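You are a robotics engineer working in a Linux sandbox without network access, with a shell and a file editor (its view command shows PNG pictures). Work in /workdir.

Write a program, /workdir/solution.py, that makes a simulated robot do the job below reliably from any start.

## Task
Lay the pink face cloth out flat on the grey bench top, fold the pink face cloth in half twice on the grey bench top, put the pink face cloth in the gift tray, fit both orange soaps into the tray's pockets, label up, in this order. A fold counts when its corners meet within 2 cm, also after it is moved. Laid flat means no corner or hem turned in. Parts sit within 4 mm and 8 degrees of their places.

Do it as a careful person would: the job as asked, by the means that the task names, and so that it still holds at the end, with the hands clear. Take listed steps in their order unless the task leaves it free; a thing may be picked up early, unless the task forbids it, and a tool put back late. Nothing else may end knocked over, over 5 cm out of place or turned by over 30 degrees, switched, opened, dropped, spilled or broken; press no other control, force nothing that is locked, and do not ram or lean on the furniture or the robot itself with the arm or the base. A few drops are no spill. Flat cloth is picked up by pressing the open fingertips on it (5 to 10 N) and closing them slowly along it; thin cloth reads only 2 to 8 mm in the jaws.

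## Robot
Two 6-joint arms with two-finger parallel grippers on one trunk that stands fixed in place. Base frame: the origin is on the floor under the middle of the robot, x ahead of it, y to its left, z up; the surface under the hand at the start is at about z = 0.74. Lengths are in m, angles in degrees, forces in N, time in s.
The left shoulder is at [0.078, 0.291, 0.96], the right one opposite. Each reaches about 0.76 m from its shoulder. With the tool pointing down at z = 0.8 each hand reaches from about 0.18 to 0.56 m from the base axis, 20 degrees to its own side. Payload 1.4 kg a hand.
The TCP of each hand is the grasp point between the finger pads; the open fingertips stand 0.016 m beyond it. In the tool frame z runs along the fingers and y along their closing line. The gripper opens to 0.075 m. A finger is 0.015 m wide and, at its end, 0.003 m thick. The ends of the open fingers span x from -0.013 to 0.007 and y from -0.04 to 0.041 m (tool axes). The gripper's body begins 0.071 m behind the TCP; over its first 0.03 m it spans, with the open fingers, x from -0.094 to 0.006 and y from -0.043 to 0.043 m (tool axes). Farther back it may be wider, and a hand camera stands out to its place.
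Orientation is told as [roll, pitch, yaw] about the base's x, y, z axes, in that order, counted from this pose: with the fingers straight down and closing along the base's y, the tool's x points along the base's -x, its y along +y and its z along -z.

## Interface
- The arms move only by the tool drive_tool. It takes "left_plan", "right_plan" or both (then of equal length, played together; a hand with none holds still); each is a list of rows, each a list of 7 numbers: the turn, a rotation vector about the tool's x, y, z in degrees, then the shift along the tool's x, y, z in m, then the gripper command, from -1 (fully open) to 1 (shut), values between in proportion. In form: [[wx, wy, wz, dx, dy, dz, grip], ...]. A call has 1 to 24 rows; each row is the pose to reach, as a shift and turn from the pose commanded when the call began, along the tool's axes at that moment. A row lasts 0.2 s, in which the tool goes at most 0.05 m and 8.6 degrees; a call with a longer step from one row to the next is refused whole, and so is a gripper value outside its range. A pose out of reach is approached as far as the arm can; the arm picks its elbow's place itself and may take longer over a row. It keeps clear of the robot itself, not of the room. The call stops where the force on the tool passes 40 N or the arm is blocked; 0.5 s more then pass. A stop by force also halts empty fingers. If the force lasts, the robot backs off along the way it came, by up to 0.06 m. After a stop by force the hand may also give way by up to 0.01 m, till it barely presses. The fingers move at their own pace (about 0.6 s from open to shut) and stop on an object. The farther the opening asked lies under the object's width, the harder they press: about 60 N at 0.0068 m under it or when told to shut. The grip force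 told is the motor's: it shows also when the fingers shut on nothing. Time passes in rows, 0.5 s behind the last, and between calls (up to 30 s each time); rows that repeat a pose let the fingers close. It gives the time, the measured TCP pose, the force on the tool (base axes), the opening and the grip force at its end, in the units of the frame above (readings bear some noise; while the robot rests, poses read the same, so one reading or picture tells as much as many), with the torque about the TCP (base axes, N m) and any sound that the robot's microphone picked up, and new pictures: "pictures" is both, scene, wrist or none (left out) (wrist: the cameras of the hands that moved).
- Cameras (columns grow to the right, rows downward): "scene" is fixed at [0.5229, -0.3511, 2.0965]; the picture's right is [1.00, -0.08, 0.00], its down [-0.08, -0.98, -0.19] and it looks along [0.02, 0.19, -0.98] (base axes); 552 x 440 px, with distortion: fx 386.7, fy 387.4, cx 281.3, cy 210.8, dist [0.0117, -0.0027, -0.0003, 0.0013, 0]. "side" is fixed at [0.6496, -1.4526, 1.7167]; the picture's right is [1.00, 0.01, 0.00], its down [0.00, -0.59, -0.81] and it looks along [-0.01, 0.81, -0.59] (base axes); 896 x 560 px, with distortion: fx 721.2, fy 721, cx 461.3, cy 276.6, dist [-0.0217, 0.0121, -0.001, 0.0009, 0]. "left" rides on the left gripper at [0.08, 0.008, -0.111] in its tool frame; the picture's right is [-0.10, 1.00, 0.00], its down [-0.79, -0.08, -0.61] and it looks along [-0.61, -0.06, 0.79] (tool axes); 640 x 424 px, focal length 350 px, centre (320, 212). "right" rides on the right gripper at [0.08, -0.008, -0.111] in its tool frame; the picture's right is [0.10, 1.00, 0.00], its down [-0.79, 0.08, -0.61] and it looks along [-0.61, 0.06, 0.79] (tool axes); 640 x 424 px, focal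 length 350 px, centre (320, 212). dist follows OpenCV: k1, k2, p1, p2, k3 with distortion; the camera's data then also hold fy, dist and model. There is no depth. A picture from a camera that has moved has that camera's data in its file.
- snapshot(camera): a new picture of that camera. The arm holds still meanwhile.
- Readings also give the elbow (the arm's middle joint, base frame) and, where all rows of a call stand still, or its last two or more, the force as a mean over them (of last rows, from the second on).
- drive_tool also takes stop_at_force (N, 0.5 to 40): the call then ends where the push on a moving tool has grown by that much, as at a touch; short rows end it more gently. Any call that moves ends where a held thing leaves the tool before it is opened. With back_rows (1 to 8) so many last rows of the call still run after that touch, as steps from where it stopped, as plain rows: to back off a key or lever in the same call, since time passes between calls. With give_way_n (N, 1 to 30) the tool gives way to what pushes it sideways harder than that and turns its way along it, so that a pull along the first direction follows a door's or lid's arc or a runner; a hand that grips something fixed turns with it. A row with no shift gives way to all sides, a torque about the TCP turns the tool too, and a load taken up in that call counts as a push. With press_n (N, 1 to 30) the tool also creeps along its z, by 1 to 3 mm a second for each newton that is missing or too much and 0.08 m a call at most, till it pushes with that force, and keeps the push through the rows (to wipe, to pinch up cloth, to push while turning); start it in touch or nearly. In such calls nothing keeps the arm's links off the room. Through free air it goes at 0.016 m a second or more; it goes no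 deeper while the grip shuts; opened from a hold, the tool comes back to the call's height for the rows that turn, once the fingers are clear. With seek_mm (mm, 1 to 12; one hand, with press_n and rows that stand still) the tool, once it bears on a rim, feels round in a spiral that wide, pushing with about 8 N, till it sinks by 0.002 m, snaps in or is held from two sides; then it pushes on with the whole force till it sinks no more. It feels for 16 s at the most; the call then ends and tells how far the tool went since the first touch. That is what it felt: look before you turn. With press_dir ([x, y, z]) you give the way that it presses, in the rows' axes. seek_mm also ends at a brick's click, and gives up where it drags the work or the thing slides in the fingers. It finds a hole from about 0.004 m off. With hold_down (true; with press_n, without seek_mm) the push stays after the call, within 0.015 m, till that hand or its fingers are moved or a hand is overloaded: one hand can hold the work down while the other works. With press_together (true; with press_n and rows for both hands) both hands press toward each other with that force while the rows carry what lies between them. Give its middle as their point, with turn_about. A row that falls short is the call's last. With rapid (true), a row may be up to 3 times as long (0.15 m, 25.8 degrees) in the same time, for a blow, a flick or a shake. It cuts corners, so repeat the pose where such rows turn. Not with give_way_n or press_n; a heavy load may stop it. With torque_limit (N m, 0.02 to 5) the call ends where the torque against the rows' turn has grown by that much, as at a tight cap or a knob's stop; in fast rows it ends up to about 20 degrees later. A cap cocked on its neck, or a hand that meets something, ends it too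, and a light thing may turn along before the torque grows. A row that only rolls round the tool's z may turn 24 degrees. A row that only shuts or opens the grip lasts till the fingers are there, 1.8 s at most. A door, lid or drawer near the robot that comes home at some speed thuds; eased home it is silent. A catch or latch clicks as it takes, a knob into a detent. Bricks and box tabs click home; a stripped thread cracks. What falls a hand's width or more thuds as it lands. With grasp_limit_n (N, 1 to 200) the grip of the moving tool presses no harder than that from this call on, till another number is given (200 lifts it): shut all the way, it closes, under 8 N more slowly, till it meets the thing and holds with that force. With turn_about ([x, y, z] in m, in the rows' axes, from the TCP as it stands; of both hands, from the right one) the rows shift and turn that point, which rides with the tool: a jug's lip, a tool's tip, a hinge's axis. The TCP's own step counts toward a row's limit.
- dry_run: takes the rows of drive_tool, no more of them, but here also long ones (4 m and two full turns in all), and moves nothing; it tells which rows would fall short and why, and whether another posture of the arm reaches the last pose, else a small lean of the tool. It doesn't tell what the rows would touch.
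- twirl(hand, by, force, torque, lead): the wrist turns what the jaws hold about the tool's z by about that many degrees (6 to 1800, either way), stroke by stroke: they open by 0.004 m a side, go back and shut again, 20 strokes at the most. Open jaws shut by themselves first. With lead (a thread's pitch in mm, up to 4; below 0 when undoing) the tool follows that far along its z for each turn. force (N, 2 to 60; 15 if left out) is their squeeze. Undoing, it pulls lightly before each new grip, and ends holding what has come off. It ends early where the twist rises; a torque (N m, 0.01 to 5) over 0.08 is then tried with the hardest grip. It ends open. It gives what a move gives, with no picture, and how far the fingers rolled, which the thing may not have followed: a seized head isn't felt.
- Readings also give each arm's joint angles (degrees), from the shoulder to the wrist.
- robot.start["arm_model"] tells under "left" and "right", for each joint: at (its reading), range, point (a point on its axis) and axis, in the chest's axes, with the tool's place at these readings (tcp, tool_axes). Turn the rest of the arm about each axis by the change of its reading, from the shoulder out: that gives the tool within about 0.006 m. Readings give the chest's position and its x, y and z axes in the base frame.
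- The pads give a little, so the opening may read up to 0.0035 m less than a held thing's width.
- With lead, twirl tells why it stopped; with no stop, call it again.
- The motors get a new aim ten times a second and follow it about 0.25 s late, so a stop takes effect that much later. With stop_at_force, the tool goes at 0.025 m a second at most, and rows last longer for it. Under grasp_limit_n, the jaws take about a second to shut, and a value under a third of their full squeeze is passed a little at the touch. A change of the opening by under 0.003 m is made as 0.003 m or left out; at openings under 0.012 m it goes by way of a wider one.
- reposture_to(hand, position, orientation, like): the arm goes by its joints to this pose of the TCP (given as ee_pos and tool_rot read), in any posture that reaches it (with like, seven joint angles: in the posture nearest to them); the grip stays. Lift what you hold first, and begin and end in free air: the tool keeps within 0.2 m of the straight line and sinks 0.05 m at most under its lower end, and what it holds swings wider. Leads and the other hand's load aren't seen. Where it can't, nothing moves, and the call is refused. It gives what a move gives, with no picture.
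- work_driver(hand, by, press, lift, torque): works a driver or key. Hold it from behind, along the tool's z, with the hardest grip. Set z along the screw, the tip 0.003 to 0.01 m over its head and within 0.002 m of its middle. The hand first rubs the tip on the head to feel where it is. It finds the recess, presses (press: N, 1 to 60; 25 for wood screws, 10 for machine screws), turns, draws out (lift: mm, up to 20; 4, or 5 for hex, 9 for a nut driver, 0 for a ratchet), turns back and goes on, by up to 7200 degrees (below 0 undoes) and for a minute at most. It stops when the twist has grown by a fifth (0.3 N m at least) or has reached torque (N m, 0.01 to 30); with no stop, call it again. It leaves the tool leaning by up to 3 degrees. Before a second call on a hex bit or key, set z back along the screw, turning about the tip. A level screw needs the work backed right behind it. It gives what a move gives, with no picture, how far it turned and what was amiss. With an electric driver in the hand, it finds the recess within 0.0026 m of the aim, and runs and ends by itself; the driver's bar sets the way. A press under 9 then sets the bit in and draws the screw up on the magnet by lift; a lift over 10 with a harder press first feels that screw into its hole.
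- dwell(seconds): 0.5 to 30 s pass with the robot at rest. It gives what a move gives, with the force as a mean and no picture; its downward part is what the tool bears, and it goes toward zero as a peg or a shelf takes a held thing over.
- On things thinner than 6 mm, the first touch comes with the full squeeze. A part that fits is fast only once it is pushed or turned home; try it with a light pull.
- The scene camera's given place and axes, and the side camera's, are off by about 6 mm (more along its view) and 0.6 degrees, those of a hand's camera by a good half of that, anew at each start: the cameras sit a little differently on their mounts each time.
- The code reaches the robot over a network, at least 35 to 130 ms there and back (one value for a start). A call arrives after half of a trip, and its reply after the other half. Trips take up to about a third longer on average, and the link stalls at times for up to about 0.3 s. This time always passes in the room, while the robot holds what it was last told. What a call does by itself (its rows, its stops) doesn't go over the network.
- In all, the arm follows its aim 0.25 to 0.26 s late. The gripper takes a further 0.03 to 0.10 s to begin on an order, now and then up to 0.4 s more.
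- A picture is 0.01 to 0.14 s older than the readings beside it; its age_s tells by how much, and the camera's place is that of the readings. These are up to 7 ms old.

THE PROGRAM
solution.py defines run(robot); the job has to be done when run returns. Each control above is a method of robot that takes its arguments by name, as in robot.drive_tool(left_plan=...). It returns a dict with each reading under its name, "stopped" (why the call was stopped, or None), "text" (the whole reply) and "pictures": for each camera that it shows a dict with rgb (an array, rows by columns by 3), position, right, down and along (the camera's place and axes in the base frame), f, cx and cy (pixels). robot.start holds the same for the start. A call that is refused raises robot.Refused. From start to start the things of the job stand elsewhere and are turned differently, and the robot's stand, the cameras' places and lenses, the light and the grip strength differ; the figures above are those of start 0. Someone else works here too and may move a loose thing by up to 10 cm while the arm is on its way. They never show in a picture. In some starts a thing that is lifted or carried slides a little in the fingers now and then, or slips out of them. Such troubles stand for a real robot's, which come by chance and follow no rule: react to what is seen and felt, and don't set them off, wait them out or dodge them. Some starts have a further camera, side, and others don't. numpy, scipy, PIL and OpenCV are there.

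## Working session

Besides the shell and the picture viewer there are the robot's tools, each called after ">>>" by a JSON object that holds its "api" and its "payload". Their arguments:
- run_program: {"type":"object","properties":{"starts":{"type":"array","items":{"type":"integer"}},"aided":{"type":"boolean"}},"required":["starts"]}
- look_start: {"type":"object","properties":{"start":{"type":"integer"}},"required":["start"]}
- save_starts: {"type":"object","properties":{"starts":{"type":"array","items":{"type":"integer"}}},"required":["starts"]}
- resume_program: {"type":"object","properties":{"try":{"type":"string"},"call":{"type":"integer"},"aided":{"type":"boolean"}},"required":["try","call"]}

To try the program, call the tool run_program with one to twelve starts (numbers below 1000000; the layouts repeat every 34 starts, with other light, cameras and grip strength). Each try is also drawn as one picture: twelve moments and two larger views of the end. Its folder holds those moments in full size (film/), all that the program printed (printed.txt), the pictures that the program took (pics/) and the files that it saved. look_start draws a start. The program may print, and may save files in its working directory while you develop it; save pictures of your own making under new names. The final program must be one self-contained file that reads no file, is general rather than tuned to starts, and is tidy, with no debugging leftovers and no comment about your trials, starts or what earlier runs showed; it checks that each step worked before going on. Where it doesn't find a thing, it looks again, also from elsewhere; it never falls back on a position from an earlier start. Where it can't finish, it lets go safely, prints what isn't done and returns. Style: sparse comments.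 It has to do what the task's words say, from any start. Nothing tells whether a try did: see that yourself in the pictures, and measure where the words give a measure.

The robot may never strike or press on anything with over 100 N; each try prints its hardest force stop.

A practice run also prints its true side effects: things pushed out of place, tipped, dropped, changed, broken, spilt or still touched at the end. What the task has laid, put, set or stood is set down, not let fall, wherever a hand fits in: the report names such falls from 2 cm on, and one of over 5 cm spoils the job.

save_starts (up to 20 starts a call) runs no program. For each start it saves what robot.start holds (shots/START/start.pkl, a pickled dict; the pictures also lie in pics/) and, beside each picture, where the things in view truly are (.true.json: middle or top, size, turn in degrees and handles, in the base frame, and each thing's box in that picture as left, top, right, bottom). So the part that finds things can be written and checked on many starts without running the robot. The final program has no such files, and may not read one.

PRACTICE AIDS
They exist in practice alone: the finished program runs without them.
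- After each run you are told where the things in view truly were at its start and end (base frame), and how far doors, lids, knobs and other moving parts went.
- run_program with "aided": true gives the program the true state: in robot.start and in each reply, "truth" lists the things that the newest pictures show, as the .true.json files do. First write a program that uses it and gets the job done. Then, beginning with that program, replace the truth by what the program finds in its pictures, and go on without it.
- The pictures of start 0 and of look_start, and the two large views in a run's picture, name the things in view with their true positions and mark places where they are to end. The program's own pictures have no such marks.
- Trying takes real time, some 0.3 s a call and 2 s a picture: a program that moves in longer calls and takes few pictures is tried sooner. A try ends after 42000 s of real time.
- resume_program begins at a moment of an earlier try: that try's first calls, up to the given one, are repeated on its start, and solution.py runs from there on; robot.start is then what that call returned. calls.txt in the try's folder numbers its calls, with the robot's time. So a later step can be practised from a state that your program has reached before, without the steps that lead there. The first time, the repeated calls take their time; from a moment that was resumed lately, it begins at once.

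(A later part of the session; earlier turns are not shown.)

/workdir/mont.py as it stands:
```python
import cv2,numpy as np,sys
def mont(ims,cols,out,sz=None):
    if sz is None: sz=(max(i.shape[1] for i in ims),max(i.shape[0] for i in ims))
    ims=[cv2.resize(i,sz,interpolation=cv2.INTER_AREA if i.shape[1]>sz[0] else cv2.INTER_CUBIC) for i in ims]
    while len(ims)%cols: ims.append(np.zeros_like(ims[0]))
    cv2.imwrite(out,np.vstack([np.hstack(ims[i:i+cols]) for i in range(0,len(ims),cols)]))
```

View /workdir/v/m0.png

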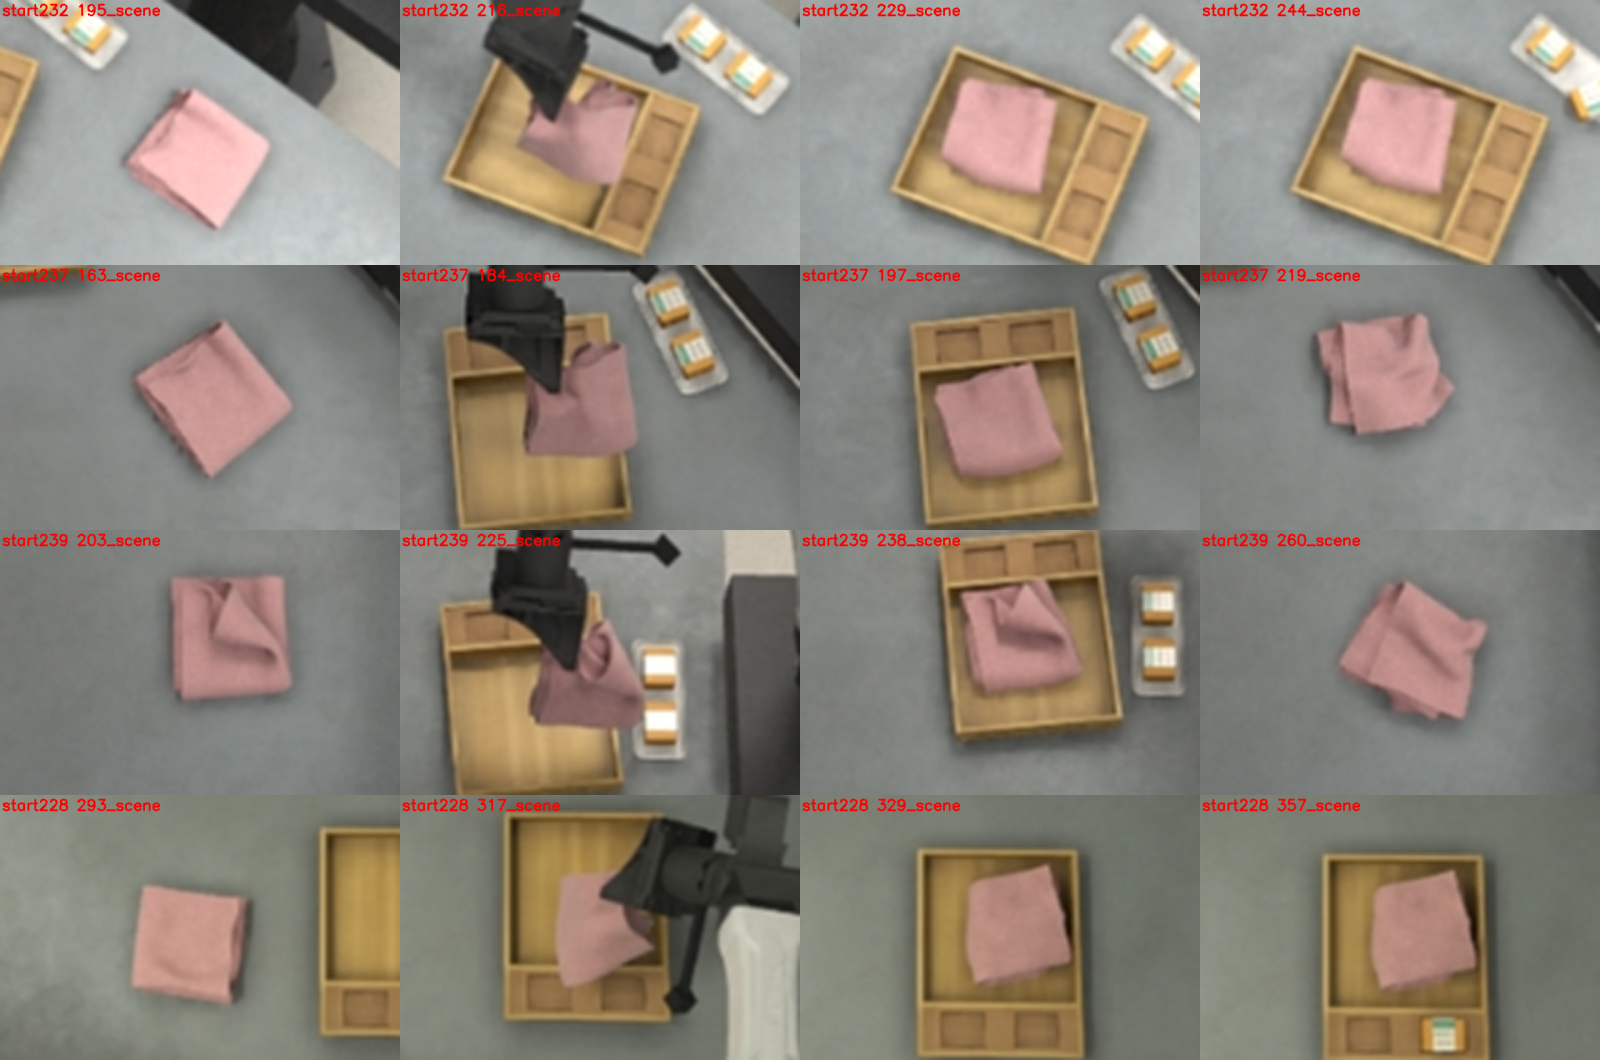

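```bash
cd /workdir && sed -n 1,60p src/d_things.py; cat q.py; cat j1.py; cat shots/0/pics/000_scene.true.json | head -c 2500
```

```text
# ---------------------------------------------------------------- the tray and the soaps

# The tray's frame lies at the middle of its rim, x toward the pockets; a soap's at its centre, x lengthwise.
TRAY = np.array([0.134, 0.103, 0.032])
WALL, DIVIDER = 0.006, 0.069
BED, HALF_BED = np.array([-0.031, 0, -0.027]), 0.097
POCKETS = np.array([[0.1, 0.0462, -0.003], [0.1, -0.0462, -0.003]])
LIP, POCKET_DEPTH = np.array([0.022, 0.0277, 0]), 0.008
SOAP, ROUND, BAND = np.array([0.026, 0.02, 0.01]), 0.0018, 0.0143
CUBE = np.array([[x, y, z] for x in (1, -1) for y in (1, -1) for z in (1, -1)])
BRIGHT, WARM, WOODEN = np.array([[0.4, 0.4, 0.4], [1, 0, -1], [1, 1, -1]])


def level_pose(xy, z, yaw):
    return np.array([xy[0], xy[1], z]), rz(math.radians(yaw))


def points_of(pose, points):
    return pose[0] + np.asarray(points, float) @ pose[1].T


def within(frame, pose):
    """A pose as told in another's frame."""
    return frame[1].T @ (pose[0] - frame[0]), frame[1].T @ pose[1]


def carried(frame, pose):
    return frame[0] + frame[1] @ pose[0], frame[1] @ pose[1]


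def tray_edges():
    """Edges as (start, end, the way across them, the colour that is lost on crossing)."""
    x, y = TRAY[:2] - WALL / 2
    bars = [((-x, y, 0), (x, y, 0)), ((x, y, 0), (x, -y, 0)), ((x, -y, 0), (-x, -y, 0)),
            ((-x, -y, 0), (-x, y, 0)), ((DIVIDER, y, 0), (DIVIDER, -y, 0))]
    edges = []
    for a, b in np.array(bars):
        run = unit(b - a) * WALL
        for out in (np.cross(run, UP), np.cross(UP, run)):
            edges.append((a + run + out / 2, b - run + out / 2, out, WOODEN))
    for pocket, side in itertools.product(POCKETS, ((1, 0, 0), (-1, 0, 0), (0, 1, 0), (0, -1, 0))):
        middle, run = pocket + side * LIP, 0.9 * np.cross(side, UP) * LIP
        edges.append((middle - run, middle + run, -np.array(side), BRIGHT))
    return edges


def soap_edges(eye):
    """The edges of a soap that are seen from `eye`, a point in its frame."""
    x, y, z = np.eye(3)
    core, edges = SOAP - ROUND, []
    faces = [s * axis for axis in (z, y, x) for s in (1, -1)]
    shown = [face @ eye > abs(face) @ SOAP + 0.05 * norm(eye) for face in faces]
    for i, face in enumerate(faces):
        for j, other in enumerate(faces):
            if not shown[i] or face @ other or shown[j] and i > 0:
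                continue
            run, axis = np.cross(face, other), (face + other) * core
            out = unit(face + other) if shown[j] else unit(np.cross(run, eye - axis))
            middle, end = axis + ROUND * out * np.sign(out @ (face + other)), abs(run) @ core
import re,glob,sys,numpy as np
def nums(s): return [float(x) for x in re.findall(r'-?\d+\.?\d*',s)]
def rows(runs):
  out=[]
  for r in runs:
    for f in sorted(glob.glob(f'runs/{r}_start*/log.txt')):
        c=dict(name=f.split('/')[1].replace('_start','_'),notes=[]); ph=None
        for l in open(f):
            l=l.rstrip().replace('np.float64','')
            if l in('FOLD1','FOLD2','STOW'): ph=l
            if l.startswith(('NOTE','SHAKE','SLIDE')) or 'stopped in' in l: c['notes'].append((ph or '-')[-1]+':'+l.replace('NOTE ','').strip(" |['")[:12])
            if l.startswith('ST '):
                t=l.split()[1]; n=nums(l.split(t)[1].replace('B-A','').replace('C-D',''))
                if t=='fold1': c['f1']=np.array(n[:4])
                elif 'max=' in l and (t=='fold2' or t not in c or t=='stow'): c[t]=np.array(n[:6]); c[t+'m']=n[6]; c[t+'z']=n[7:11]
            if l.startswith('BED'): c['bed']=nums(l)
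            if ph=='STOW' and l.startswith('  pinch'): c['w']=float(re.search(r'w=([\d.]+)',l)[1])*1000; c['ez']=nums(l.split('e=')[1])[2]
            if ph=='STOW' and l.startswith('  gauge'): c['g']=nums(l)
            if ph=='STOW' and l.startswith('  LEVEL'): c['lev']=nums(l)[1:]
        out.append(c)
  return out
f=lambda v:' '.join(f'{int(round(x)):3d}' for x in v)
if __name__=='__main__':
  R=rows(sys.argv[1:])
  for c in R:
    if 'stow' in c: print(c['name'],'f1',f(c['f1']),'|f2',f(c['fold2']),f"m{c['fold2m']:.0f}",'|d',f(c['stow']-c['fold2']),f"M{c['stowm']:.0f}",'|held',f(c['held']),f"w{c['w']:.1f} ez{c['ez']:.0f} ar{c['bed'][4]:.3f}",*c['notes'])
    else: print(c['name'],'f1',f(c.get('f1',[])),'|f2',f(c.get('fold2',[])),*c['notes'])
  S=[c for c in R if 'stow' in c and c['stowm']<35]
  for k,v in (('f1',[c['f1'] for c in S]),('f2',[c['fold2'] for c in S]),('d',[c['stow']-c['fold2'] for c in S]),('fin',[c['stow'] for c in S]),('bed',[c['bed'][:4] for c in S])):
    print(k.ljust(4),np.round(np.mean(v,0),1).tolist(),np.round(np.std(v,0),1).tolist())
  v=np.array([c['stow'] for c in S]); CD=v[:,2:4]-v[:,4:6]; CB=v[:,2:4]-v[:,0:2]
  print('fin CD',CD.mean(0).round(1),CD.std(0).round(1),'CB',CB.mean(0).round(1),CB.std(0).round(1),'ok',sum(c['stowm']<=20 for c in S),'of',len(R))
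import numpy as np,sys
from q import rows
from scipy.optimize import minimize
R=[c for c in rows(['056','057','058','062','063','068']) if 'fold2' in c and 'f1' in c]
R=[c for c in R if c['fold2m']<33]
new=np.array([c['name'][:3]>='062' for c in R])
F1=np.array([c['f1'] for c in R]); F2=np.array([c['fold2'] for c in R])
print(len(R),'old',F1[~new].mean(0).round(1),F2[~new].mean(0).round(1),'\nnew',F1[new].mean(0).round(1),F2[new].mean(0).round(1))
for M in (F1,F2):
    M[~new]+=M[new].mean(0)-M[~new].mean(0)
X=np.c_[np.ones(len(R)),F1-F1.mean(0)]
co=np.linalg.lstsq(X,F2,rcond=None)[0]; res=F2-X@co
np.set_printoptions(suppress=True,precision=2,linewidth=150)
print('coef rows: 1,BAu,BAv,CDu,CDv; cols Bx By Cx Cy Dx Dy\n',co); print('sd f1',F1.std(0),'sd f2',F2.std(0),'res',res.std(0)); print(np.corrcoef(np.c_[F1,res].T))
S=[c for c in R if c['name'][:3]=='068']; D=np.array([c['stow']-c['fold2'] for c in S])
def mx(P,mode):
    P=np.concatenate([np.zeros((len(P),1,2)),P.reshape(-1,3,2)],1)
    pr=[(0,1),(1,2),(2,3),(0,3)]+([(0,2),(1,3)] if mode=='all' else [])
    return np.max([np.linalg.norm(P[:,i]-P[:,j],axis=1) for i,j in pr],0)
rng=np.random.default_rng(0); N=20000
def g(M): return rng.multivariate_normal(np.zeros(M.shape[1]),np.cov(M.T),N)
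e1,e2,e3=g(F1),g(res),g(D)
def sim(x,k1=1,k2=1,k3=1,mode='all',soft=0):
    df=k1*e1+[x[0],x[2],x[1],x[2]]
    f1=F1.mean(0)+df; f2=co[0]+df@co[1:]+k2*e2+[0,0,x[3],x[4],x[3],x[4]]; fin=f2+D.mean(0)+k3*e3
    m=[np.maximum(np.linalg.norm(f1[:,:2],axis=1),np.linalg.norm(f1[:,2:],axis=1)),mx(f2,mode),mx(fin,mode)]
    if soft: return -np.mean(1/(1+np.exp(np.max(m[soft-1:],0)-20.3)))
    return [float(np.mean(v<20.3).round(2)) for v in m+[np.maximum(m[1],m[2]),np.max(m,0)]]
print('now f1,f2,fin,f2&fin,all',sim(np.zeros(5)),sim(np.zeros(5),mode='adj'))
for soft in (2,1):
  for k in ((1,1,1),(0.5,1,1),(1,0.5,1),(1,1,0.5),(0.5,0.5,1)):
    x=minimize(lambda x:sim(x,*k,soft=soft),np.zeros(5),method='Powell',options=dict(xtol=0.1,ftol=1e-3)).x
    print(soft,k,x.round(1),sim(x,*k),sim(x,*k,mode='adj'))
{"time_s": 0.0, "things": [{"name": "pink face cloth", "centre": [0.621, 0.231, 0.757], "corners": [[0.518, 0.279, 0.751], [0.547, 0.137, 0.75], [0.745, 0.176, 0.755], [0.671, 0.289, 0.757]], "top_z": 0.791, "own_corners": [[0.614, 0.257, 0.742], [0.493, 0.218, 0.745], [0.547, 0.137, 0.75], [0.703, 0.164, 0.743]], "lies_open": 0.41, "box": [263, 108, 333, 154]}, {"name": "grey bench top", "top": [0.595, -0.13, 0.74], "size": [1.18, 0.78], "yaw": -90.0}, {"name": "gift tray", "top": [0.548, -0.199, 0.745], "size": [0.194, 0.194], "yaw": 151.0}, {"name": "wooden gift tray", "centre": [0.521, -0.184, 0.756], "size": [0.268, 0.206, 0.032], "yaw": 151.0, "tilt": 0, "foot_top_z": [0.74, 0.772], "box": [232, 199, 327, 285]}, {"name": "lemongrass guest soap", "centre": [0.28, -0.236, 0.754], "size": [0.052, 0.04, 0.02], "yaw": -98.0, "tilt": 0, "foot_top_z": [0.744, 0.764], "box": [204, 254, 218, 270]}, {"name": "lemongrass guest soap", "centre": [0.269, -0.313, 0.754], "size": [0.052, 0.04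, 0.02], "yaw": -98.0, "tilt": 0, "foot_top_z": [0.744, 0.764], "box": [202, 277, 216, 294]}, {"name": "white soap tray", "centre": [0.275, -0.274, 0.744], "size": [0.17, 0.066, 0.008], "yaw": -98.0, "tilt": 0, "foot_top_z": [0.74, 0.748], "box": [199, 248, 222, 300]}]}
```

```bash
cd /workdir && for r in 068 074 075; do python3 q.py $r; done; head -30 src/x44.py src/x45.py src/x46.py src/x47.py | cut -c1-220
```

```text
068_706 f1  -3 -13  16 -17 |f2 -14   1 -11  -1  -6  17 m18 |d   5   6   6  -3  14 -14 M17 |held  -4   1 -22   2 -16  14 w11.6 ez6 ar0.265 -:level right 
068_707 f1  10  -8  18 -14 |f2  -7 -12  -5 -11   7   3 m21 |d  -3  -2  -3  -2   1 -12 M19 |held   0 -12 -14 -11 -17  -2 w10.9 ez5 ar0.262
068_708 f1  -6 -18   0 -19 |f2 -17   7 -13   7  -4   5 m18 |d   7  -3   3  -5   1  -4 M11 |held  -2   6 -23   7 -16   3 w9.2 ez3 ar0.267
068_709 f1  -3 -15   5 -17 |f2 -13   4 -10   9   1  13 m16 |d   8  -1   9  -7  14 -15 M21 |held   0   0 -15   7  -6   4 w10.6 ez3 ar0.251 W:stopped in r
068_710 f1   0 -16   8 -19 |f2 -16  -1 -17   7  -6  17 m21 |d   5  -2   1  -2   4  -8 M17 |held  -5  -4 -11   1 -21   9 w10.6 ez8 ar0.236 -:level right 
068_711 f1   3  -7  -3 -13 |f2  -6  -3  -6  -3  10   3 m17 |d  -2  -4  -6  -8  -6 -14 M17 |held   1  -8  -6  -9  -2  -6 w9.9 ez11 ar0.238 -:level right  W:again
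068_712 f1  -2 -15  10 -13 |f2 -14   0 -16   2   1  21 m26 |d   2   2  -2   2  -7 -10 M19 |held  -2   0  -8   2 -10  12 w11.0 ez4 ar0.251
068_713 f1   4  -9  15 -15 |f2  -7  -4  -7  -1   7  14 m22 |d  -3  -1   0  -8   0 -16 M17 |held  -6  -5 -16  -1 -11   4 w11.5 ez7 ar0.252 -:stopped in r 1:again 2:thin 0.0058
068_715 f1   4 -12   3 -11 |f2 -12  -4  -8  -2   7  -2 m18 |d   9  -2   4  -4  12  -7 M24 |held  -3  -5 -11   0  -8  -3 w11.3 ez12 ar0.232
068_716 f1   7 -13   7 -14 |f2 -11  -8 -12  -1  -1   6 m17 |d   5  -3   3   0   4 -12 M14 |held  -7  -8 -11   1 -23   4 w11.3 ez3 ar0.260
068_718 f1   6 -14   9 -15 |f2 -13  -6 -13   9  -1  10 m20 |d   6  -2   2  -4   5  -8 M16 |held  -4  -8  -9   8 -15  10 w11.2 ez9 ar0.261
068_720 f1   7  -9  10 -15 |f2 -10  -8 -11   5   3  11 m23 |d  -1  -1  -5  -3  -3 -11 M16 |held   8 -15  -4  -4  -8   0 w10.9 ez10 ar0.249 -:level right  1:level right  1:again 1:again
f1   [2.2, -12.4, 8.2, -15.2] [4.8, 3.3, 6.1, 2.3]
f2   [-11.7, -2.8, -10.8, 1.7, 1.5, 9.8] [3.4, 5.2, 3.6, 5.7, 5.2, 6.6]
d    [3.2, -1.1, 1.0, -3.7, 3.2, -10.9] [4.2, 2.6, 4.3, 2.9, 6.8, 3.5]
fin  [-8.5, -3.9, -9.8, -2.0, 4.8, -1.1] [2.6, 6.3, 5.0, 6.2, 7.0, 6.6]
bed  [-92.8, 49.7, -80.2, 67.8] [5.4, 7.0, 8.9, 7.4]
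fin CD [-14.5  -0.9] [3.6 4.4] CB [-1.2  1.9] [3.6 6.9] ok 10 of 12
074_749 f1   4 -11   8 -10 |f2 -11  -5 -11  -1   6   2 m18 |d   8   3  -4   2   1  -4 M22 |held  -5  -3 -10  -1 -14   5 w11.3 ez12 ar0.256 W:again W:again
074_750 f1   1 -14   6 -13 |f2 -12  -4 -20   3  -9   7 m20 |d   0   3  -5   7 -10   3 M27 |held  -6  -1 -11   4 -23  12 w13.3 ez4 ar0.259
074_752 f1  11  -1   3  -7 |f2   0 -11   0  -4  14   3 m20 |d  -2   0   0  -5   1  -9 M18 |held  -7 -10 -21   4 -12  -1 w11.2 ez8 ar0.257
074_754 f1   6  -6  -4  -8 |f2  -5  -6  -5   0  10  -4 m15 |d  10  -2  17  -8  19  -8 M32 |held  -2  -6 -12   0  -5  -3 w11.5 ez8 ar0.255 -:level right  1:level left - 1:again
074_756 f1   6  -6   0 -14 |f2  -6  -7  -3  -3  10  -5 m15 |d  -2   3  -3  -1   2  -7 M21 |held  -8  -6 -21   6 -14  -7 w11.0 ez0 ar0.251 2:thin 0.0058
074_758 f1   9  -7   6  -9 |f2  -9 -10  -7  -8   6  -4 m16 |d   0   1   0   0   5  -6 M20 |held  -7 -11 -18  -5 -11  -5 w12.0 ez8 ar0.274
074_759 f1  -4 -12   0 -14 |f2 -11   3 -10   4   5   3 m16 |d   1  -2  -4   3   3  -9 M25 |held  -7   3 -13   7 -19   2 w10.3 ez4 ar0.239 W:again
074_761 f1  14  -3   3  -6 |f2  -5 -16 -11   3   2   5 m22 |d   6  -3   7  -5  13  -9 M20 |held  -8 -16  -7  -2 -15   2 w10.6 ez4 ar0.276
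074_762 f1   1 -12   2 -16 |f2 -12  -2  -9  -4   2  -1 m14 |d   3   1  -1   4  -1  -5 M12 |held  -7   0 -16   1 -19   0 w10.2 ez5 ar0.266
074_764 f1   1 -10   2 -12 |f2 -10  -1 -10   3   6   1 m16 |d  -1   0   7  -5  11 -11 M29 |held  -7  -2 -20   6 -14  -3 w10.9 ez6 ar0.263 -:doubled -:doubled 1:again
074_768 f1  -2 -12   3 -15 |f2 -11   2  -9   1  -1   1 m11 |d   1   4   1   1   3  -7 M16 |held  -1  -2 -16   7 -13   2 w11.0 ez4 ar0.254 1:again
074_771 f1   1  -8  -1 -12 |f2  -7  -2  -8   0   8  -4 m17 |d  -2   0   5  -6   9 -11 M29 |held  -6  -1 -16   4 -11  -4 w11.4 ez7 ar0.265 -:level right  W:again
f1   [4.0, -8.5, 2.3, -11.3] [5.1, 3.8, 3.2, 3.1]
f2   [-8.2, -4.9, -8.6, -0.5, 4.9, 0.3] [3.5, 5.3, 4.7, 3.5, 5.7, 3.8]
d    [1.8, 0.7, 1.7, -1.1, 4.7, -6.9] [3.9, 2.2, 6.1, 4.5, 7.2, 3.6]
fin  [-6.4, -4.2, -6.9, -1.6, 9.6, -6.6] [5.1, 6.3, 8.7, 5.7, 11.2, 6.2]
bed  [-89.9, 59.7, -76.8, 73.5] [6.9, 5.7, 8.2, 6.9]
fin CD [-16.5   5. ] [4.8 4.3] CB [-0.5  2.7] [6.6 5.8] ok 5 of 12
075_783 f1   4 -10  -7  -8 |f2  -9  -5 -10   0   2   1 m13 |d   0  -2  -6  -1  -2  -5 M16 |held  -5  -6 -13   0 -20   1 w11.3 ez10 ar0.249
075_784 f1  -1 -16   8 -15 |f2 -13  -1 -13   5  14   4 m27 |d -16   5 -21   3 -32   1 M35 |held   2  -6  -2  -3  -7  -1 w9.6 ez4 ar0.265 -:level right  1:again
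075_786 f1   7  -5  15 -13 |f2  -5  -9  -4 -14   8   0 m18 |d  -3  -3  -2  -5   5 -13 M21 |held  -4  -8 -13 -17 -16  -6 w12.2 ez8 ar0.265
075_788 f1   4 -12  -3 -14 |f2 -11  -4 -10   4   4   0 m16 |d   0  -4   6  -9  11 -17 M27 |held  -5  -4 -12   2 -16  -4 w9.9 ez11 ar0.255 -:level right 
075_790 f1  -5 -18   2 -14 |f2 -15   5 -12  10  -3  12 m16 |d   3   2   0   2   3  -6 M17 |held   1   1  -8   6  -9   6 w11.0 ez2 ar0.267 W:again
075_792 f1   6  -9  -8  -4 |f2  -6  -7  -7   4   5   3 m14 |d  -9   3 -15   0 -11  -4 M22 |held  -5  -7  -6   1  -7   1 w11.9 ez8 ar0.248 -:stopped in r 1:again
075_793 f1  -2 -15   8 -13 |f2 -13   1 -12   4   1   6 m15 |d  -1   2 -12   5  -9  -2 M25 |held   1  -4  -6   1  -8   0 w10.9 ez2 ar0.248 W:again
075_795 f1   3  -6  -1 -10 |f2  -6  -6  -6  -6  14  -7 m20 |d  -3  -4  -2  -3  -5  -7 M18 |held  -4  -8 -11  -7 -18  -3 w11.3 ez6 ar0.265 1:stopped in r
075_796 f1  -4 -19   8 -17 |f2 -19   4 -20   6 -15   9 m21 |d -13  -5 -15  -5 -20  -4 M35 |held   0   3  -6   6 -16  10 w9.0 ez3 ar0.244
075_802 f1  -6 -21   8 -16 |f2 -19   4 -11  -4  -5   4 m19 |d   2   2  -5   3  -1  -4 M18 |held  -5   5 -26   1 -20   8 w10.9 ez4 ar0.238
075_805 f1  -3 -16   5 -17 |f2 -15   1 -10   2  -5   6 m15 |d   1   4   3   0   2  -3 M15 |held  -5   3 -22   9 -18  11 w10.9 ez5 ar0.245 -:level right  1:again
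075_809 f1   9  -7  15  -9 |f2  -7  -8  -5 -10   7   3 m19 |d  -5   5  -9   1  -7  -3 M16 |held  -8  -8 -18  -7 -12   0 w11.0 ez5 ar0.253
f1   [1.7, -11.9, 3.4, -11.8] [5.0, 5.1, 7.8, 3.8]
f2   [-10.6, -2.8, -8.7, -1.0, 2.8, 2.8] [4.5, 4.9, 2.8, 7.0, 5.8, 4.7]
d    [-1.5, 0.5, -4.2, -0.7, -1.4, -6.4] [3.4, 3.2, 6.2, 3.9, 6.5, 4.6]
fin  [-12.1, -2.3, -12.9, -1.7, 1.4, -3.6] [2.8, 6.7, 6.4, 8.8, 7.7, 7.8]
bed  [-81.0, 62.0, -77.3, 69.9] [5.3, 3.8, 7.7, 5.4]
fin CD [-14.3   1.9] [4.4 5.9] CB [-0.8  0.6] [5.5 5.6] ok 6 of 12
==> src/x44.py <==
def run(robot):
    try:
        rig, job, o = setup(robot); hand = 'right'
        quad, u, v = job.frame_of(o, job.spine); c = quad.mean(0)
        dev_state('start', u, v); log('u', bearing(u))
        at = (quad[1] + quad[0]) / 2 + 0.042 * u
        level = 0.012
        for k in range(4):
            R = grasps(hand, at + job.shift[hand], [(bearing(u) - 90, 0)], 20)[0][1]
            spot = Spot(at, at, R)
            ok = job.hover(o.points, {hand: spot}, 0.05, 3, 0.06) if k == 0 else job.carry({hand: [(at, 0.04, 0.05)]}, {hand: R})
            job.carry({hand: [(at, BED_LEVEL + level, 0.05)]}, {hand: R}, 0.008, hold=1); dev_show(rig, hand, 'at')
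            job.carry({hand: [(at, BED_LEVEL + level, w) for w in np.linspace(0.05, 0.013, 9)] + [(at, BED_LEVEL + level, 0)]}, {hand: R}, hold=3, pictures='wrist')
            job.carry({hand: [(at, 0.05)]}, {hand: R}, pictures='wrist'); dev_state('held', u, v); log('level', level, rig.width(hand))
            if 0.0062 < rig.width(hand) < 0.0098: break
            level += 0.004 if rig.width(hand) > 0.008 else -0.004
            job.carry({hand: [(at, 0.025), (at, 0.025, 0.05)]}, {hand: R}, hold=1)
        w = left_of(job.ahead); turn = {hand: tool(0)}
        far, near = job.place(0.08, 0.1), job.place(0.08, -0.11)
        job.carry({hand: [(at + 0.03 * u, 0.12)]}, {hand: spot.R}, pictures='wrist'); dev_state('up', u, v)
        job.carry({hand: [(at + 0.06 * u, 0.3), (far, 0.3)]}, turn, 0.035, hold=4); rig.fixed_view(); dev_side(rig); dev_state('hang', u, v)
        job.carry({hand: [(far, 0.22), (far + 0.25 * (near - far), 0.13), (far + 0.6 * (near - far), 0.05), (near, 0.02)]}, turn, 0.025)
        job.let_go(); o = job.look(); dev_side(rig)
    except Exception: log('  | EXC',traceback.format_exc()[-600:])
    log('END',NOW[0])

==> src/x45.py <==
def run(robot):
    try:
        rig, job, o = setup(robot)
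        quad, u, v = job.frame_of(o, job.spine); c = quad.mean(0)
        dev_state('start', u, v); log('u', bearing(u))
        inward = unit(u - v); at = quad[0] + 0.033 * inward
        cost, R, hand = min(((*g, h) for h in HANDS for g in grasps(h, at, across(inward), 60)[:1]), key=lambda g: g[0])
        log(hand, cost)
        spot = Spot(at, quad[0], R)
        ok = job.skim(o.points, {hand: spot}, 4, BED_LEVEL)
        rig.stay([hand], pictures='wrist')
        s = SIGN[hand]; turn = {hand: tool(0)}
        far, near = job.place(0.1, -0.1 * s), job.place(0.1, 0.13 * s)
        job.carry({hand: [(at, 0.12)]}, {hand: spot.R}, pictures='wrist'); dev_state('up', u, v)
        job.carry({hand: [(at, 0.33), (far, 0.35)]}, turn, 0.035, hold=4); rig.fixed_view(); dev_side(rig); dev_state('hang', u, v)
        job.carry({hand: [(far, 0.27), (far + 0.25 * (near - far), 0.15), (far + 0.6 * (near - far), 0.06), (near, 0.015)]}, turn, 0.03)
        job.let_go(); o = job.look(); dev_side(rig)
    except Exception: log('  | EXC',traceback.format_exc()[-600:])
    log('END',NOW[0])

==> src/x46.py <==
def ACTIONS(L):
    go, shot, rig = L['go'], L['shot'], L['rig']
    def stroke(x, y, dx, dy, z, w=0.0):
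        go((x, y, 0.06), w=w, step=0.02); go((x, y, z), w=w, hold=1); shot(f'on{z*1000:.0f}')
        go((x + dx, y + dy, z), w=w, hold=1, step=0.008); shot(f'slid{dx*1000:.0f},{dy*1000:.0f}')
        go((x + dx, y + dy, 0.06), w=w, step=0.012); shot('up')
    stroke(0.03, -0.035, -0.06, 0, 0.024)
    stroke(0.03, -0.035, -0.06, 0, 0.018)
    stroke(0.03, -0.035, -0.06, 0, 0.018)
    stroke(0.0, -0.035, -0.03, 0, 0.012)
    stroke(-0.03, -0.035, 0.04, 0, 0.018)

==> src/x47.py <==
def run(robot):
    try:
        rig, job, o = setup(robot); hand = 'right'
        u = job.spine; v = left_of(u); c = points_of(job.tray, BED)[:2]
        T = TRUTH['wooden gift tray']; tp = level_pose(T['centre'], 0.772, T['yaw']); tu = max((heading(T['yaw'] + t) for t in (0, 90, 180, 270)), key=lambda d: d @ u); tc = points_of(tp, BED)[:2]
        def shot(tag):
            rig.stay([hand], pictures='wrist'); dev_state(tag, tu, left_of(tu))
            oc = np.array(TRUTH['pink face cloth']['own_corners']); P = VAR['pairs']; k = [P['right'][1], P['right'][0], P['left'][0], P['left'][1]]
            p = tips(*rig.pose(hand))
            log('   wall', (((oc[k, :2] - tc) @ tu + HALF_BED) * 1000).round(), 'open', TRUTH['pink face cloth']['lies_open'], 'tip', round(1000 * ((p[:2] - job.shift[hand] - c) @ u + HALF_BED)), round(1000 * (p[2] - BEN
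        R = job.steady(hand, (c + 0.08 * u, bearing(u) - 90, 0), (c, bearing(u) - 90, 0), least=-4)[0]
        rig.travel({hand: job.paths({hand: [(c + 0.06 * u - 0.03 * v, 0.075)]}, {hand: R})[hand][0][:2]}, 0.04, hold=1, pictures='wrist')
        seen = sight_tray(rig.hand_view(hand), job.tray, 0.6); log(DBG)
        if seen is not None:
            seen = levelled(seen, tips(*rig.pose(hand))); job.shift[hand] = points_of(seen, BED)[:2] - c; log('dz', seen[0][2] - job.tray[0][2]); job.lift[hand] = seen[0][2] - BENCH - TRAY[2]
        log('shift', job.shift[hand]); shot('start')
        def go(*stops, w=0.0, step=0.006, **o):
            return rig.move(job.paths({hand: [(c + (x - HALF_BED) * u + y * v, BED_LEVEL + z, w, R) for x, y, z in stops]}), step=step, **o)
        x0 = min(((o.points - c) @ u).max() + 0.012, HALF_BED - 0.011) + HALF_BED
        go((x0, Y, 0.055), step=0.02, hold=1); rig.settle([hand], 0.002, 2); go((x0, Y, Z), hold=1); shot('down')
        for x in XS:
            go((x, Y, Z), hold=1); rig.settle([hand], 0.002, 1); shot(f'in{x*1000:.0f}')
            if x in BACK: go((x + 0.02, Y, Z), hold=1); shot('back')
        go((x + 0.02, Y, 0.06)); shot('up')
        rig.rise([hand], 0.08); o = job.look(); dev_state('end', tu, left_of(tu)); dev_tray(job, o)
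    except Exception: log('  | EXC',traceback.format_exc()[-600:])
    log('END',NOW[0])
Y=-0.03; Z=0.005; XS=(0.135,0.128,0.121,0.114,0.107,0.1); BACK=(0.121,0.114,0.107,0.1)
```

```bash
cd /workdir && cat mw.py; python3 mw.py left -5,-3,-2,-1 075_start783 075_start784 075_start788 075_start796; grep -h -A22 '^STOW' runs/075_start784/log.txt | cut -c1-220; grep -h 'HULL\|ST d\|ST up\|ST stow' runs/075_start784/log.txt | cut -c1-220
```

```text
import cv2,sys,glob,numpy as np
from mont import mont
ims=[]; cam=sys.argv[1]; idx=[int(x) for x in sys.argv[2].split(',')]
for run in sys.argv[3:]:
    fs=sorted(glob.glob(f'runs/{run}/pics/*_{cam}.png'))
    last=cv2.imread(fs[idx[-1]])[::-1,::-1]
    h=cv2.cvtColor(last.copy(),cv2.COLOR_BGR2LAB)[...,1].astype(np.float32); h=cv2.blur(h,(31,31)); y,x=np.unravel_index(h.argmax(),h.shape)
    for i in idx:
        im=cv2.imread(fs[i])[::-1,::-1].copy()
        im=cv2.resize(cv2.getRectSubPix(im,(270,200),(float(x),float(y-25))),(400,296),interpolation=cv2.INTER_CUBIC)
        cv2.putText(im,run[9:]+' '+fs[i].split('/')[-1][:3],(3,18),0,0.6,(0,0,255),2); ims.append(im)
mont(ims,len(idx),'v/m0.png',(380,281))
STOW
  plans [(63, 6, 0), (18, 16, 270)]
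  tray [10.313  4.702 -0.212] {'rough': 1.45, 'tray': [1.0]}
  sight right [-1.  5.] [-7.  9.] 0.96
  sight right [0. 1.] [-8. 14.] 0.96
  touch   t=211 r p=[0.429 0.041 0.768] e=[-2.7 -1.  -0.3] rot=[ 16. -15.  -0.] F=[-1.  1.  8.] w=0.0719 ff=0.0
  level right -2.0 1.0
  touch   t=214 r p=[0.43  0.045 0.764] e=[-1.7  1.9  3.2] rot=[  6. -16.   2.] F=[1. 1. 9.] w=0.0719 ff=0.0
  sight right [-9.  1.] [-8. 15.] 0.94
ST pressed B[-12, -1] C[-11, 5] D[15, 10] max=29 z [3, 9, 20, 34] A [35, -464] top 42 t=214
  gauge r in=0.4 side=1.5 level=9.6
  LEVEL r layers=4 bench=3.5 step=9.0 trim=-0.0
  pinch   t=219 r p=[0.432 0.07  0.759] e=[ 3.8 -2.5  4.5] rot=[ 41. -12.  -7.] F=[-6. -7. 13.] w=0.0096 ff=48.1
ST held B[2, -6] C[-2, -3] D[-7, -1] max=10 z [3, 13, 22, 38] A [36, -461] top 43 t=220
  carry   t=223 r p=[0.428 0.1   0.935] e=[ 2. -3.  2.] rot=[ 41. -13.  -7.] F=[-1. -2. -5.] w=0.0093 ff=45.9
  carry   t=226 r p=[ 0.545 -0.176  0.941] e=[ 1.6 -1.9 -0.7] rot=[ 40. -13. -22.] F=[-12.  -0.  -2.] w=0.0093 ff=45.6
  tray now [-0.244  0.618  1.028] {'rough': 1.07, 'tray': (1.07, 0.7207368527629016)}
ST d0 B[4, -6] C[1, -3] D[-5, -2] max=10 z [188, 195, 204, 220] A [-61, -590] top 221 t=232
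  d0      t=232 r p=[ 0.545 -0.176  0.942] e=[ 1.6 -1.9  0.6] rot=[ 41. -13. -22.] F=[-11.   1.  -2.] w=0.0093 ff=45.6
HULL d0 [[-30, 100, 181], [-40, 51, 155], [65, -14, 112], [48, 110, 84]] tip [32. 26.]
  carry   t=234 r p=[ 0.543 -0.176  0.89 ] e=[-0.1 -2.  -1.7] rot=[ 40. -13. -22.] F=[0. 0. 3.] w=0.0093 ff=45.7
ST d1 B[4, -6] C[1, -4] D[-5, -2] max=10 z [136, 143, 152, 168] A [-61, -590] top 169 t=234
  d1      t=234 r p=[ 0.545 -0.176  0.89 ] e=[ 1.9 -2.1 -1.5] rot=[ 41. -14. -22.] F=[1. 0. 3.] w=0.0093 ff=46.2
ST d0 B[4, -6] C[1, -3] D[-5, -2] max=10 z [188, 195, 204, 220] A [-61, -590] top 221 t=232
HULL d0 [[-30, 100, 181], [-40, 51, 155], [65, -14, 112], [48, 110, 84]] tip [32. 26.]
ST d1 B[4, -6] C[1, -4] D[-5, -2] max=10 z [136, 143, 152, 168] A [-61, -590] top 169 t=234
HULL d1 [[-30, 100, 129], [-31, 42, 104], [66, -15, 60], [48, 109, 32]] tip [32. 26.]
ST d2 B[4, -6] C[1, -3] D[-5, -2] max=10 z [110, 117, 126, 142] A [-69, -608] top 143 t=236
HULL d2 [[-39, 79, 100], [-48, 31, 77], [57, -32, 34], [40, 94, 19]] tip [24.  8.]
ST d3 B[4, -7] C[0, -4] D[-5, -3] max=10 z [74, 84, 93, 110] A [-86, -630] top 111 t=238
HULL d3 [[46, 91, 8], [-53, 59, 67], [-5, -43, 68], [65, -39, 5]] tip [  6. -15.]
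ST d4 B[3, -8] C[-1, -5] D[-6, -3] max=10 z [49, 63, 73, 89] A [-102, -653] top 90 t=241
HULL d4 [[41, 79, 12], [-70, 36, 45], [-19, -65, 43], [62, -46, 14]] tip [-11. -38.]
ST down B[3, -9] C[0, -5] D[-2, -4] max=9 z [32, 48, 59, 75] A [-109, -664] top 76 t=243
HULL down [[40, 68, 11], [-72, 34, 42], [-30, -74, 54], [62, -57, 14]] tip [-16. -48.]
ST up B[-29, 4] C[-34, 8] D[-18, 5] max=35 z [8, 8, 12, 30] A [-108, -688] top 46 t=248
HULL up [[40, 69, 10], [-79, 41, 33], [-61, -83, 3], [60, -56, 15]] tip [-55. -45.]
ST stow B[-29, 4] C[-34, 8] D[-18, 5] max=35 z [8, 8, 12, 30] A [-108, -688] top 46 t=253
```

View /workdir/v/m0.png

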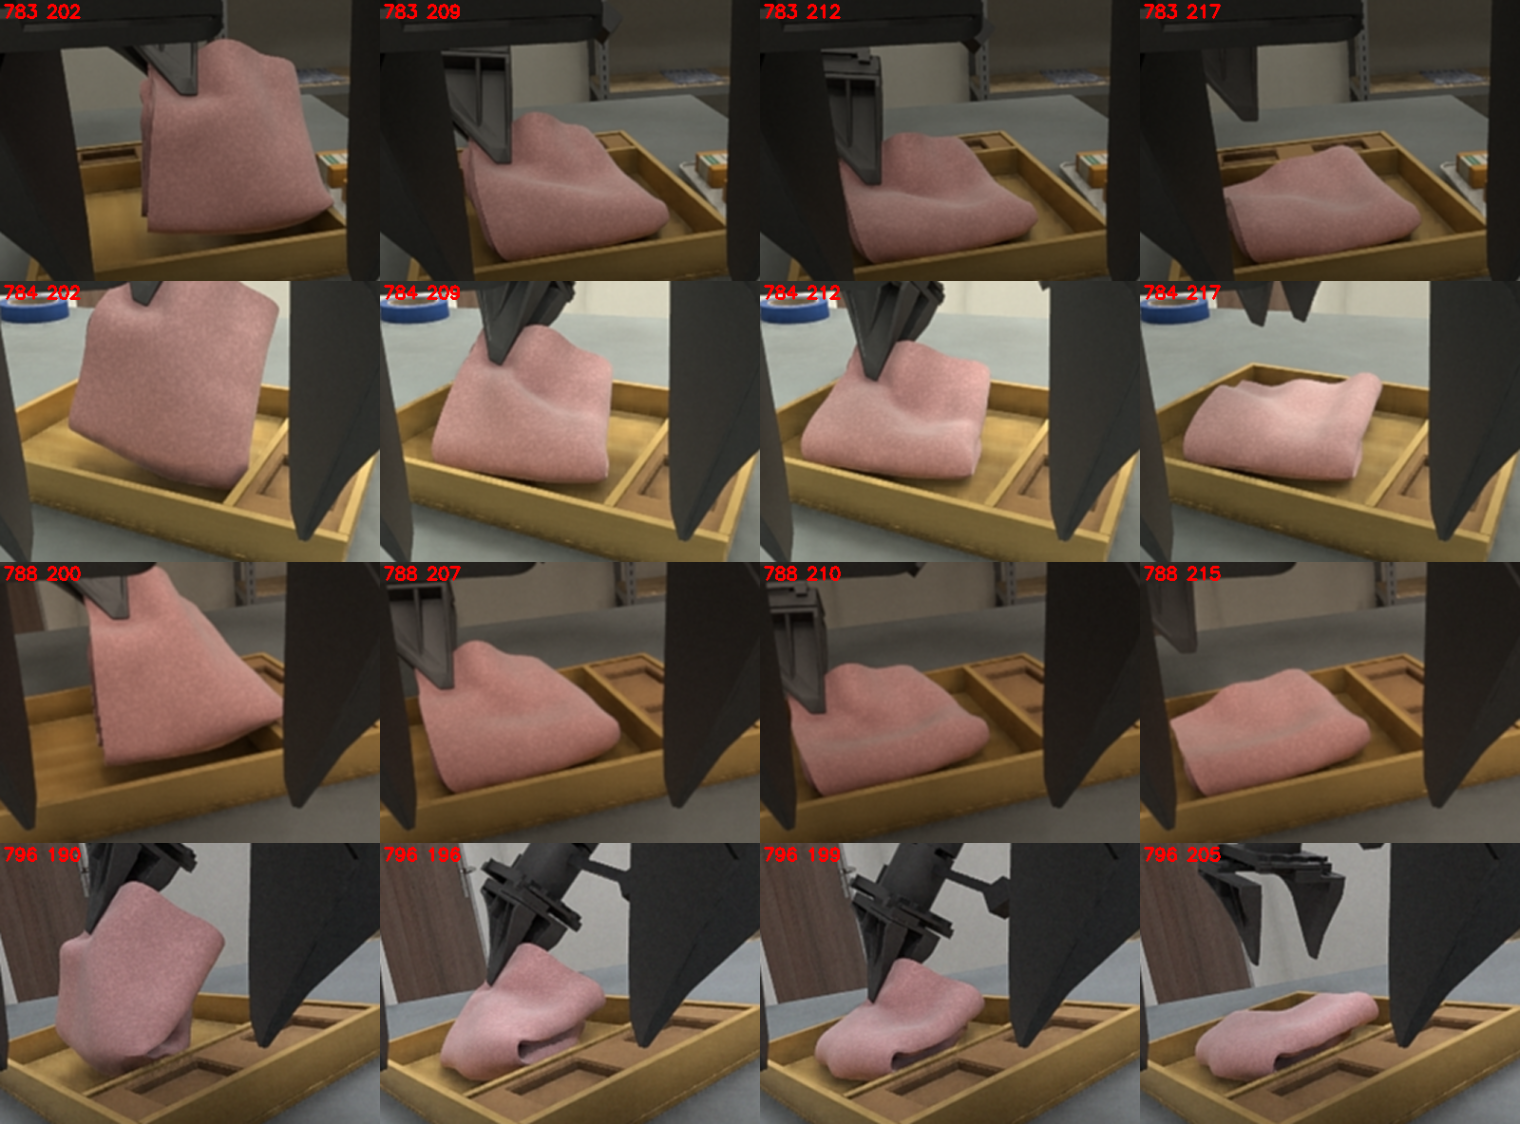

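```bash
cd /workdir && cat cy4.py; python3 cy4.py 068 074 075 2>&1 | tail -60 | cut -c1-200
```

```text
import re,glob,sys,numpy as np
np.set_printoptions(suppress=True,precision=2,linewidth=170)
def nums(s): return [float(x) for x in re.findall(r'-?\d+\.?\d*',s)]
def stows(run):
    out=[]
    for f in sorted(glob.glob(f'runs/{run}_start*/log.txt')):
        c=None;prev=None;n=0
        for l in open(f):
            l=l.replace('np.float64','')
            if l.startswith('ST fold2') and 'max=' in l: prev=np.array(nums(l[9:])[:6])
            if l.startswith('STOW'): c=dict(name=f.split('/')[1],prev=prev,i=n,again=0,carry=[])
            if c is None: continue
            if l.startswith('VARIANT'): c['V']=eval(l[8:])
            if l.startswith('  plans'):
                p=eval(l[8:]); 
                if p: c['pitch']=min(p)[1]; c['cost']=min(p)[0]
            if l.startswith('  tray [') : c['trayz']=nums(l)[2]
            if l.startswith('NOTE again'): c['again']+=1
            if l.startswith('  gauge'): c['gin'],c['gside'],c['glevel']=nums(l)
            if l.startswith('  LEVEL'): c['bench'],c['step'],c['trim']=nums(l)[1:]
            if l.startswith('  pinch'): c['w']=float(re.search(r'w=([\d.]+)',l)[1])*1000; c['ez']=nums(l.split('e=')[1])[2]; c['p']=nums(l.split('p=')[1])[:3]; c['rot']=nums(l.split('rot=')[1])[:3]
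            if l.startswith('  carry'): c['carry'].append(nums(l.split('p=')[1])[:9])
            if l.startswith('ST held') and 'max=' in l: c['held']=np.array(nums(l[7:])[:6])
            if l.startswith('ST down') and 'max=' in l: c['down']=np.array(nums(l[7:])[:6]); c['dz']=nums(l[7:])[7:11]; c['nd']=len(c['carry'])
            if l.startswith('ST stow') and 'max=' in l and prev is not None and 'held' in c:
                c['fin']=np.array(nums(l[8:])[:6]); c['d']=c['fin']-prev; c['z']=nums(l[8:])[7:11]; prev=c['fin']; out.append(c); n+=1
            if l.startswith('BED along'): c['bed']=nums(l)[:4]
    return out
if __name__=='__main__':
  for runs in (['056','057','058'],['068','074'],['060'],['061']):
    S=[c for r in runs for c in stows(r) if c['i']==0 and abs(c['d']).max()<22]
    print(runs,len(S),'d',np.mean([c['d'] for c in S],0),np.std([c['d'] for c in S],0))
    print('   held-prev',np.mean([c['held']-c['prev'] for c in S],0),'down-held',np.mean([c['down']-c['held'] for c in S if 'down' in c],0), 'dz',np.mean([c['dz'] for c in S if 'dz' in c],0),'z',np.mean([c['z'] for c in S],0))
    for k in ('pitch','trayz','again','gin','gside','glevel','bench','step','trim','w','ez'):
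        T=[c for c in S if k in c]
        if len(T)>5:
            x=np.array([c[k] for c in T]); print('  ',k.ljust(7),f'{x.mean():5.1f} {x.std():4.1f}',np.array([np.corrcoef(x,[c['d'][j] for c in T])[0,1] for j in range(6)]))
    for j in range(4):
        T=[c for c in S if 'bed' in c]
        if len(T)>5:
            x=np.array([c['bed'][j] for c in T]); print('   bed',j,f'  {x.mean():5.1f} {x.std():4.1f}',np.array([np.corrcoef(x,[c['d'][j] for c in T])[0,1] for j in range(6)]))
numpy/lib/_function_base_impl.py:3066: RuntimeWarning: invalid value encountered in divide
  c /= stddev[None, :]
['056', '057', '058'] 33 d [ 0.45 -0.82 -2.18 -1.82 -1.39 -7.82] [4.62 2.6  4.87 3.07 6.07 4.11]
   held-prev [  9.48  -2.    -1.06  -0.85 -13.64  -3.15] down-held [ 1.3  -0.82  3.39 -0.61  5.   -1.76] dz [28.94 40.79 56.06 67.18] z [ 8.12  9.42 18.48 28.94]
   pitch    12.4  4.1 [ 0.02  0.04  0.03 -0.05 -0.01 -0.2 ]
   trayz   254.2 367.1 [-0.03 -0.45 -0.17 -0.42 -0.19 -0.38]
   again     0.3  0.5 [-0.19 -0.02 -0.15  0.   -0.16  0.08]
   gin      -1.7  2.1 [ 0.01  0.21 -0.01  0.44 -0.08  0.14]
   gside     0.8  1.6 [ 0.05  0.06  0.01 -0.17  0.16 -0.17]
   glevel   10.6  1.5 [-0.42 -0.13 -0.31 -0.04 -0.29  0.24]
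   bench     4.2  2.1 [-0.01 -0.24 -0.09 -0.01  0.06  0.14]
   step      9.6  1.4 [-0.46 -0.13 -0.32 -0.06 -0.32  0.2 ]
   trim      0.5  1.1 [-0.46 -0.13 -0.32 -0.06 -0.32  0.2 ]
   w        10.7  0.7 [-0.19  0.1  -0.19  0.27 -0.22  0.38]
   ez        6.3  3.1 [-0.54 -0.12 -0.41 -0.06 -0.25  0.17]
   bed 0   -73.7 10.4 [-0.43  0.11 -0.37  0.39 -0.44  0.39]
   bed 1    71.9 10.2 [-0.61  0.12 -0.38  0.14 -0.35  0.32]
   bed 2   -69.5 11.0 [-0.09  0.31 -0.06  0.36 -0.11  0.48]
   bed 3    81.2 11.7 [-0.26  0.03 -0.18  0.08 -0.13  0.38]
['068', '074'] 24 d [ 2.5  -0.21  1.33 -2.38  3.96 -8.92] [4.11 2.53 5.27 4.   7.06 4.08]
   held-prev [  6.    -0.83  -4.12   0.83 -16.67  -3.04] down-held [ 1.25 -0.08  3.83  0.25  4.83 -1.29] dz [28.25 38.54 54.54 65.29] z [ 8.   10.29 19.54 27.62]
   pitch    14.3  4.8 [-0.05 -0.38 -0.25  0.16 -0.27  0.16]
   trayz   384.6 388.5 [ 0.16 -0.35 -0.06 -0.33 -0.1  -0.49]
   again     0.2  0.5 [ 0.01  0.03 -0.31  0.1  -0.14  0.05]
   gin      -1.7  1.7 [-0.22  0.4  -0.43  0.61 -0.44  0.28]
   gside     0.2  2.0 [ 0.09  0.25 -0.04  0.03  0.08  0.27]
   glevel   10.7  1.5 [ 0.25  0.12  0.23 -0.35  0.35 -0.16]
   bench     4.4  2.2 [-0.01 -0.12  0.   -0.22  0.05 -0.19]
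   step      9.9  1.3 [ 0.28 -0.03  0.17 -0.34  0.29 -0.13]
   trim      0.8  1.0 [ 0.28 -0.03  0.17 -0.33  0.29 -0.12]
   w        11.0  0.8 [-0.12  0.48  0.01  0.31 -0.02  0.29]
   ez        6.4  3.0 [ 0.14 -0.2  -0.05 -0.32  0.07 -0.07]
   bed 0   -91.3  6.3 [-0.26 -0.1  -0.46  0.27 -0.46  0.26]
   bed 1    54.7  8.1 [-0.19 -0.03 -0.16  0.07 -0.21  0.44]
   bed 2   -78.5  8.7 [-0.08  0.23 -0.04  0.11  0.14 -0.23]
   bed 3    70.7  7.7 [-0.11 -0.09  0.14 -0.39  0.29 -0.16]
['060'] 12 d [-0.92  3.92 -2.08  2.42 -1.25 -2.83] [4.87 1.66 6.64 2.1  6.25 3.53]
   held-prev [  7.08  -1.08  -1.5   -0.25 -13.92  -3.5 ] down-held [ 2.17 -0.92  4.58 -0.92  6.08 -0.5 ] dz [20.92 33.17 47.   58.58] z [ 3.25  4.83 14.67 24.17]
   pitch    13.2  4.4 [-0.5  -0.1  -0.57 -0.05 -0.55  0.13]
   again     0.0  0.0 [nan nan nan nan nan nan]
   gin      -1.1  2.0 [ 0.18 -0.04  0.23 -0.44  0.21 -0.64]
   gside     0.9  1.2 [ 0.33 -0.11  0.13 -0.22  0.17 -0.23]
   glevel   10.6  1.0 [-0.1   0.09  0.03  0.27 -0.02 -0.11]
   bench     4.2  3.1 [-0.24  0.11 -0.4   0.2  -0.33  0.27]
   step      9.6  1.1 [-0.34  0.02 -0.25  0.21 -0.3  -0.05]
   trim      0.5  0.8 [-0.34  0.02 -0.25  0.21 -0.29 -0.06]
   w        10.6  0.6 [-0.74  0.37 -0.64  0.07 -0.58  0.11]
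   ez        6.1  3.0 [-0.45  0.09 -0.35  0.27 -0.36  0.08]
['061'] 12 d [-2.67  4.58 -1.92  4.17 -1.5   0.25] [3.06 2.78 2.72 2.76 3.66 3.24]
   held-prev [  8.75  -2.33  -2.83  -0.42 -13.    -5.08] down-held [ 0.83  0.33  3.08  0.    4.33 -0.08] dz [24.25 34.5  53.17 58.42] z [ 3.5   4.67 16.33 23.42]
   pitch    13.7  4.1 [-0.32 -0.03 -0.06 -0.08 -0.04 -0.48]
   again     0.1  0.3 [ 0.07 -0.17  0.1   0.09  0.29 -0.12]
   gin      -2.1  1.9 [ 0.2   0.15 -0.07  0.38 -0.19  0.15]
   gside     1.1  1.8 [ 0.11 -0.4  -0.07 -0.08  0.28 -0.04]
   glevel   10.5  1.2 [ 0.26 -0.23  0.37 -0.43  0.33 -0.2 ]
   bench     4.2  2.9 [ 0.41 -0.54  0.35  0.04  0.34 -0.32]
   step      9.6  1.1 [ 0.13 -0.25  0.36 -0.48  0.32 -0.41]
   trim      0.5  0.9 [ 0.12 -0.22  0.35 -0.46  0.31 -0.39]
   w        10.4  1.0 [ 0.69 -0.48  0.25  0.22  0.45 -0.17]
   ez        6.0  2.8 [ 0.11 -0.26  0.44 -0.53  0.56 -0.47]
```

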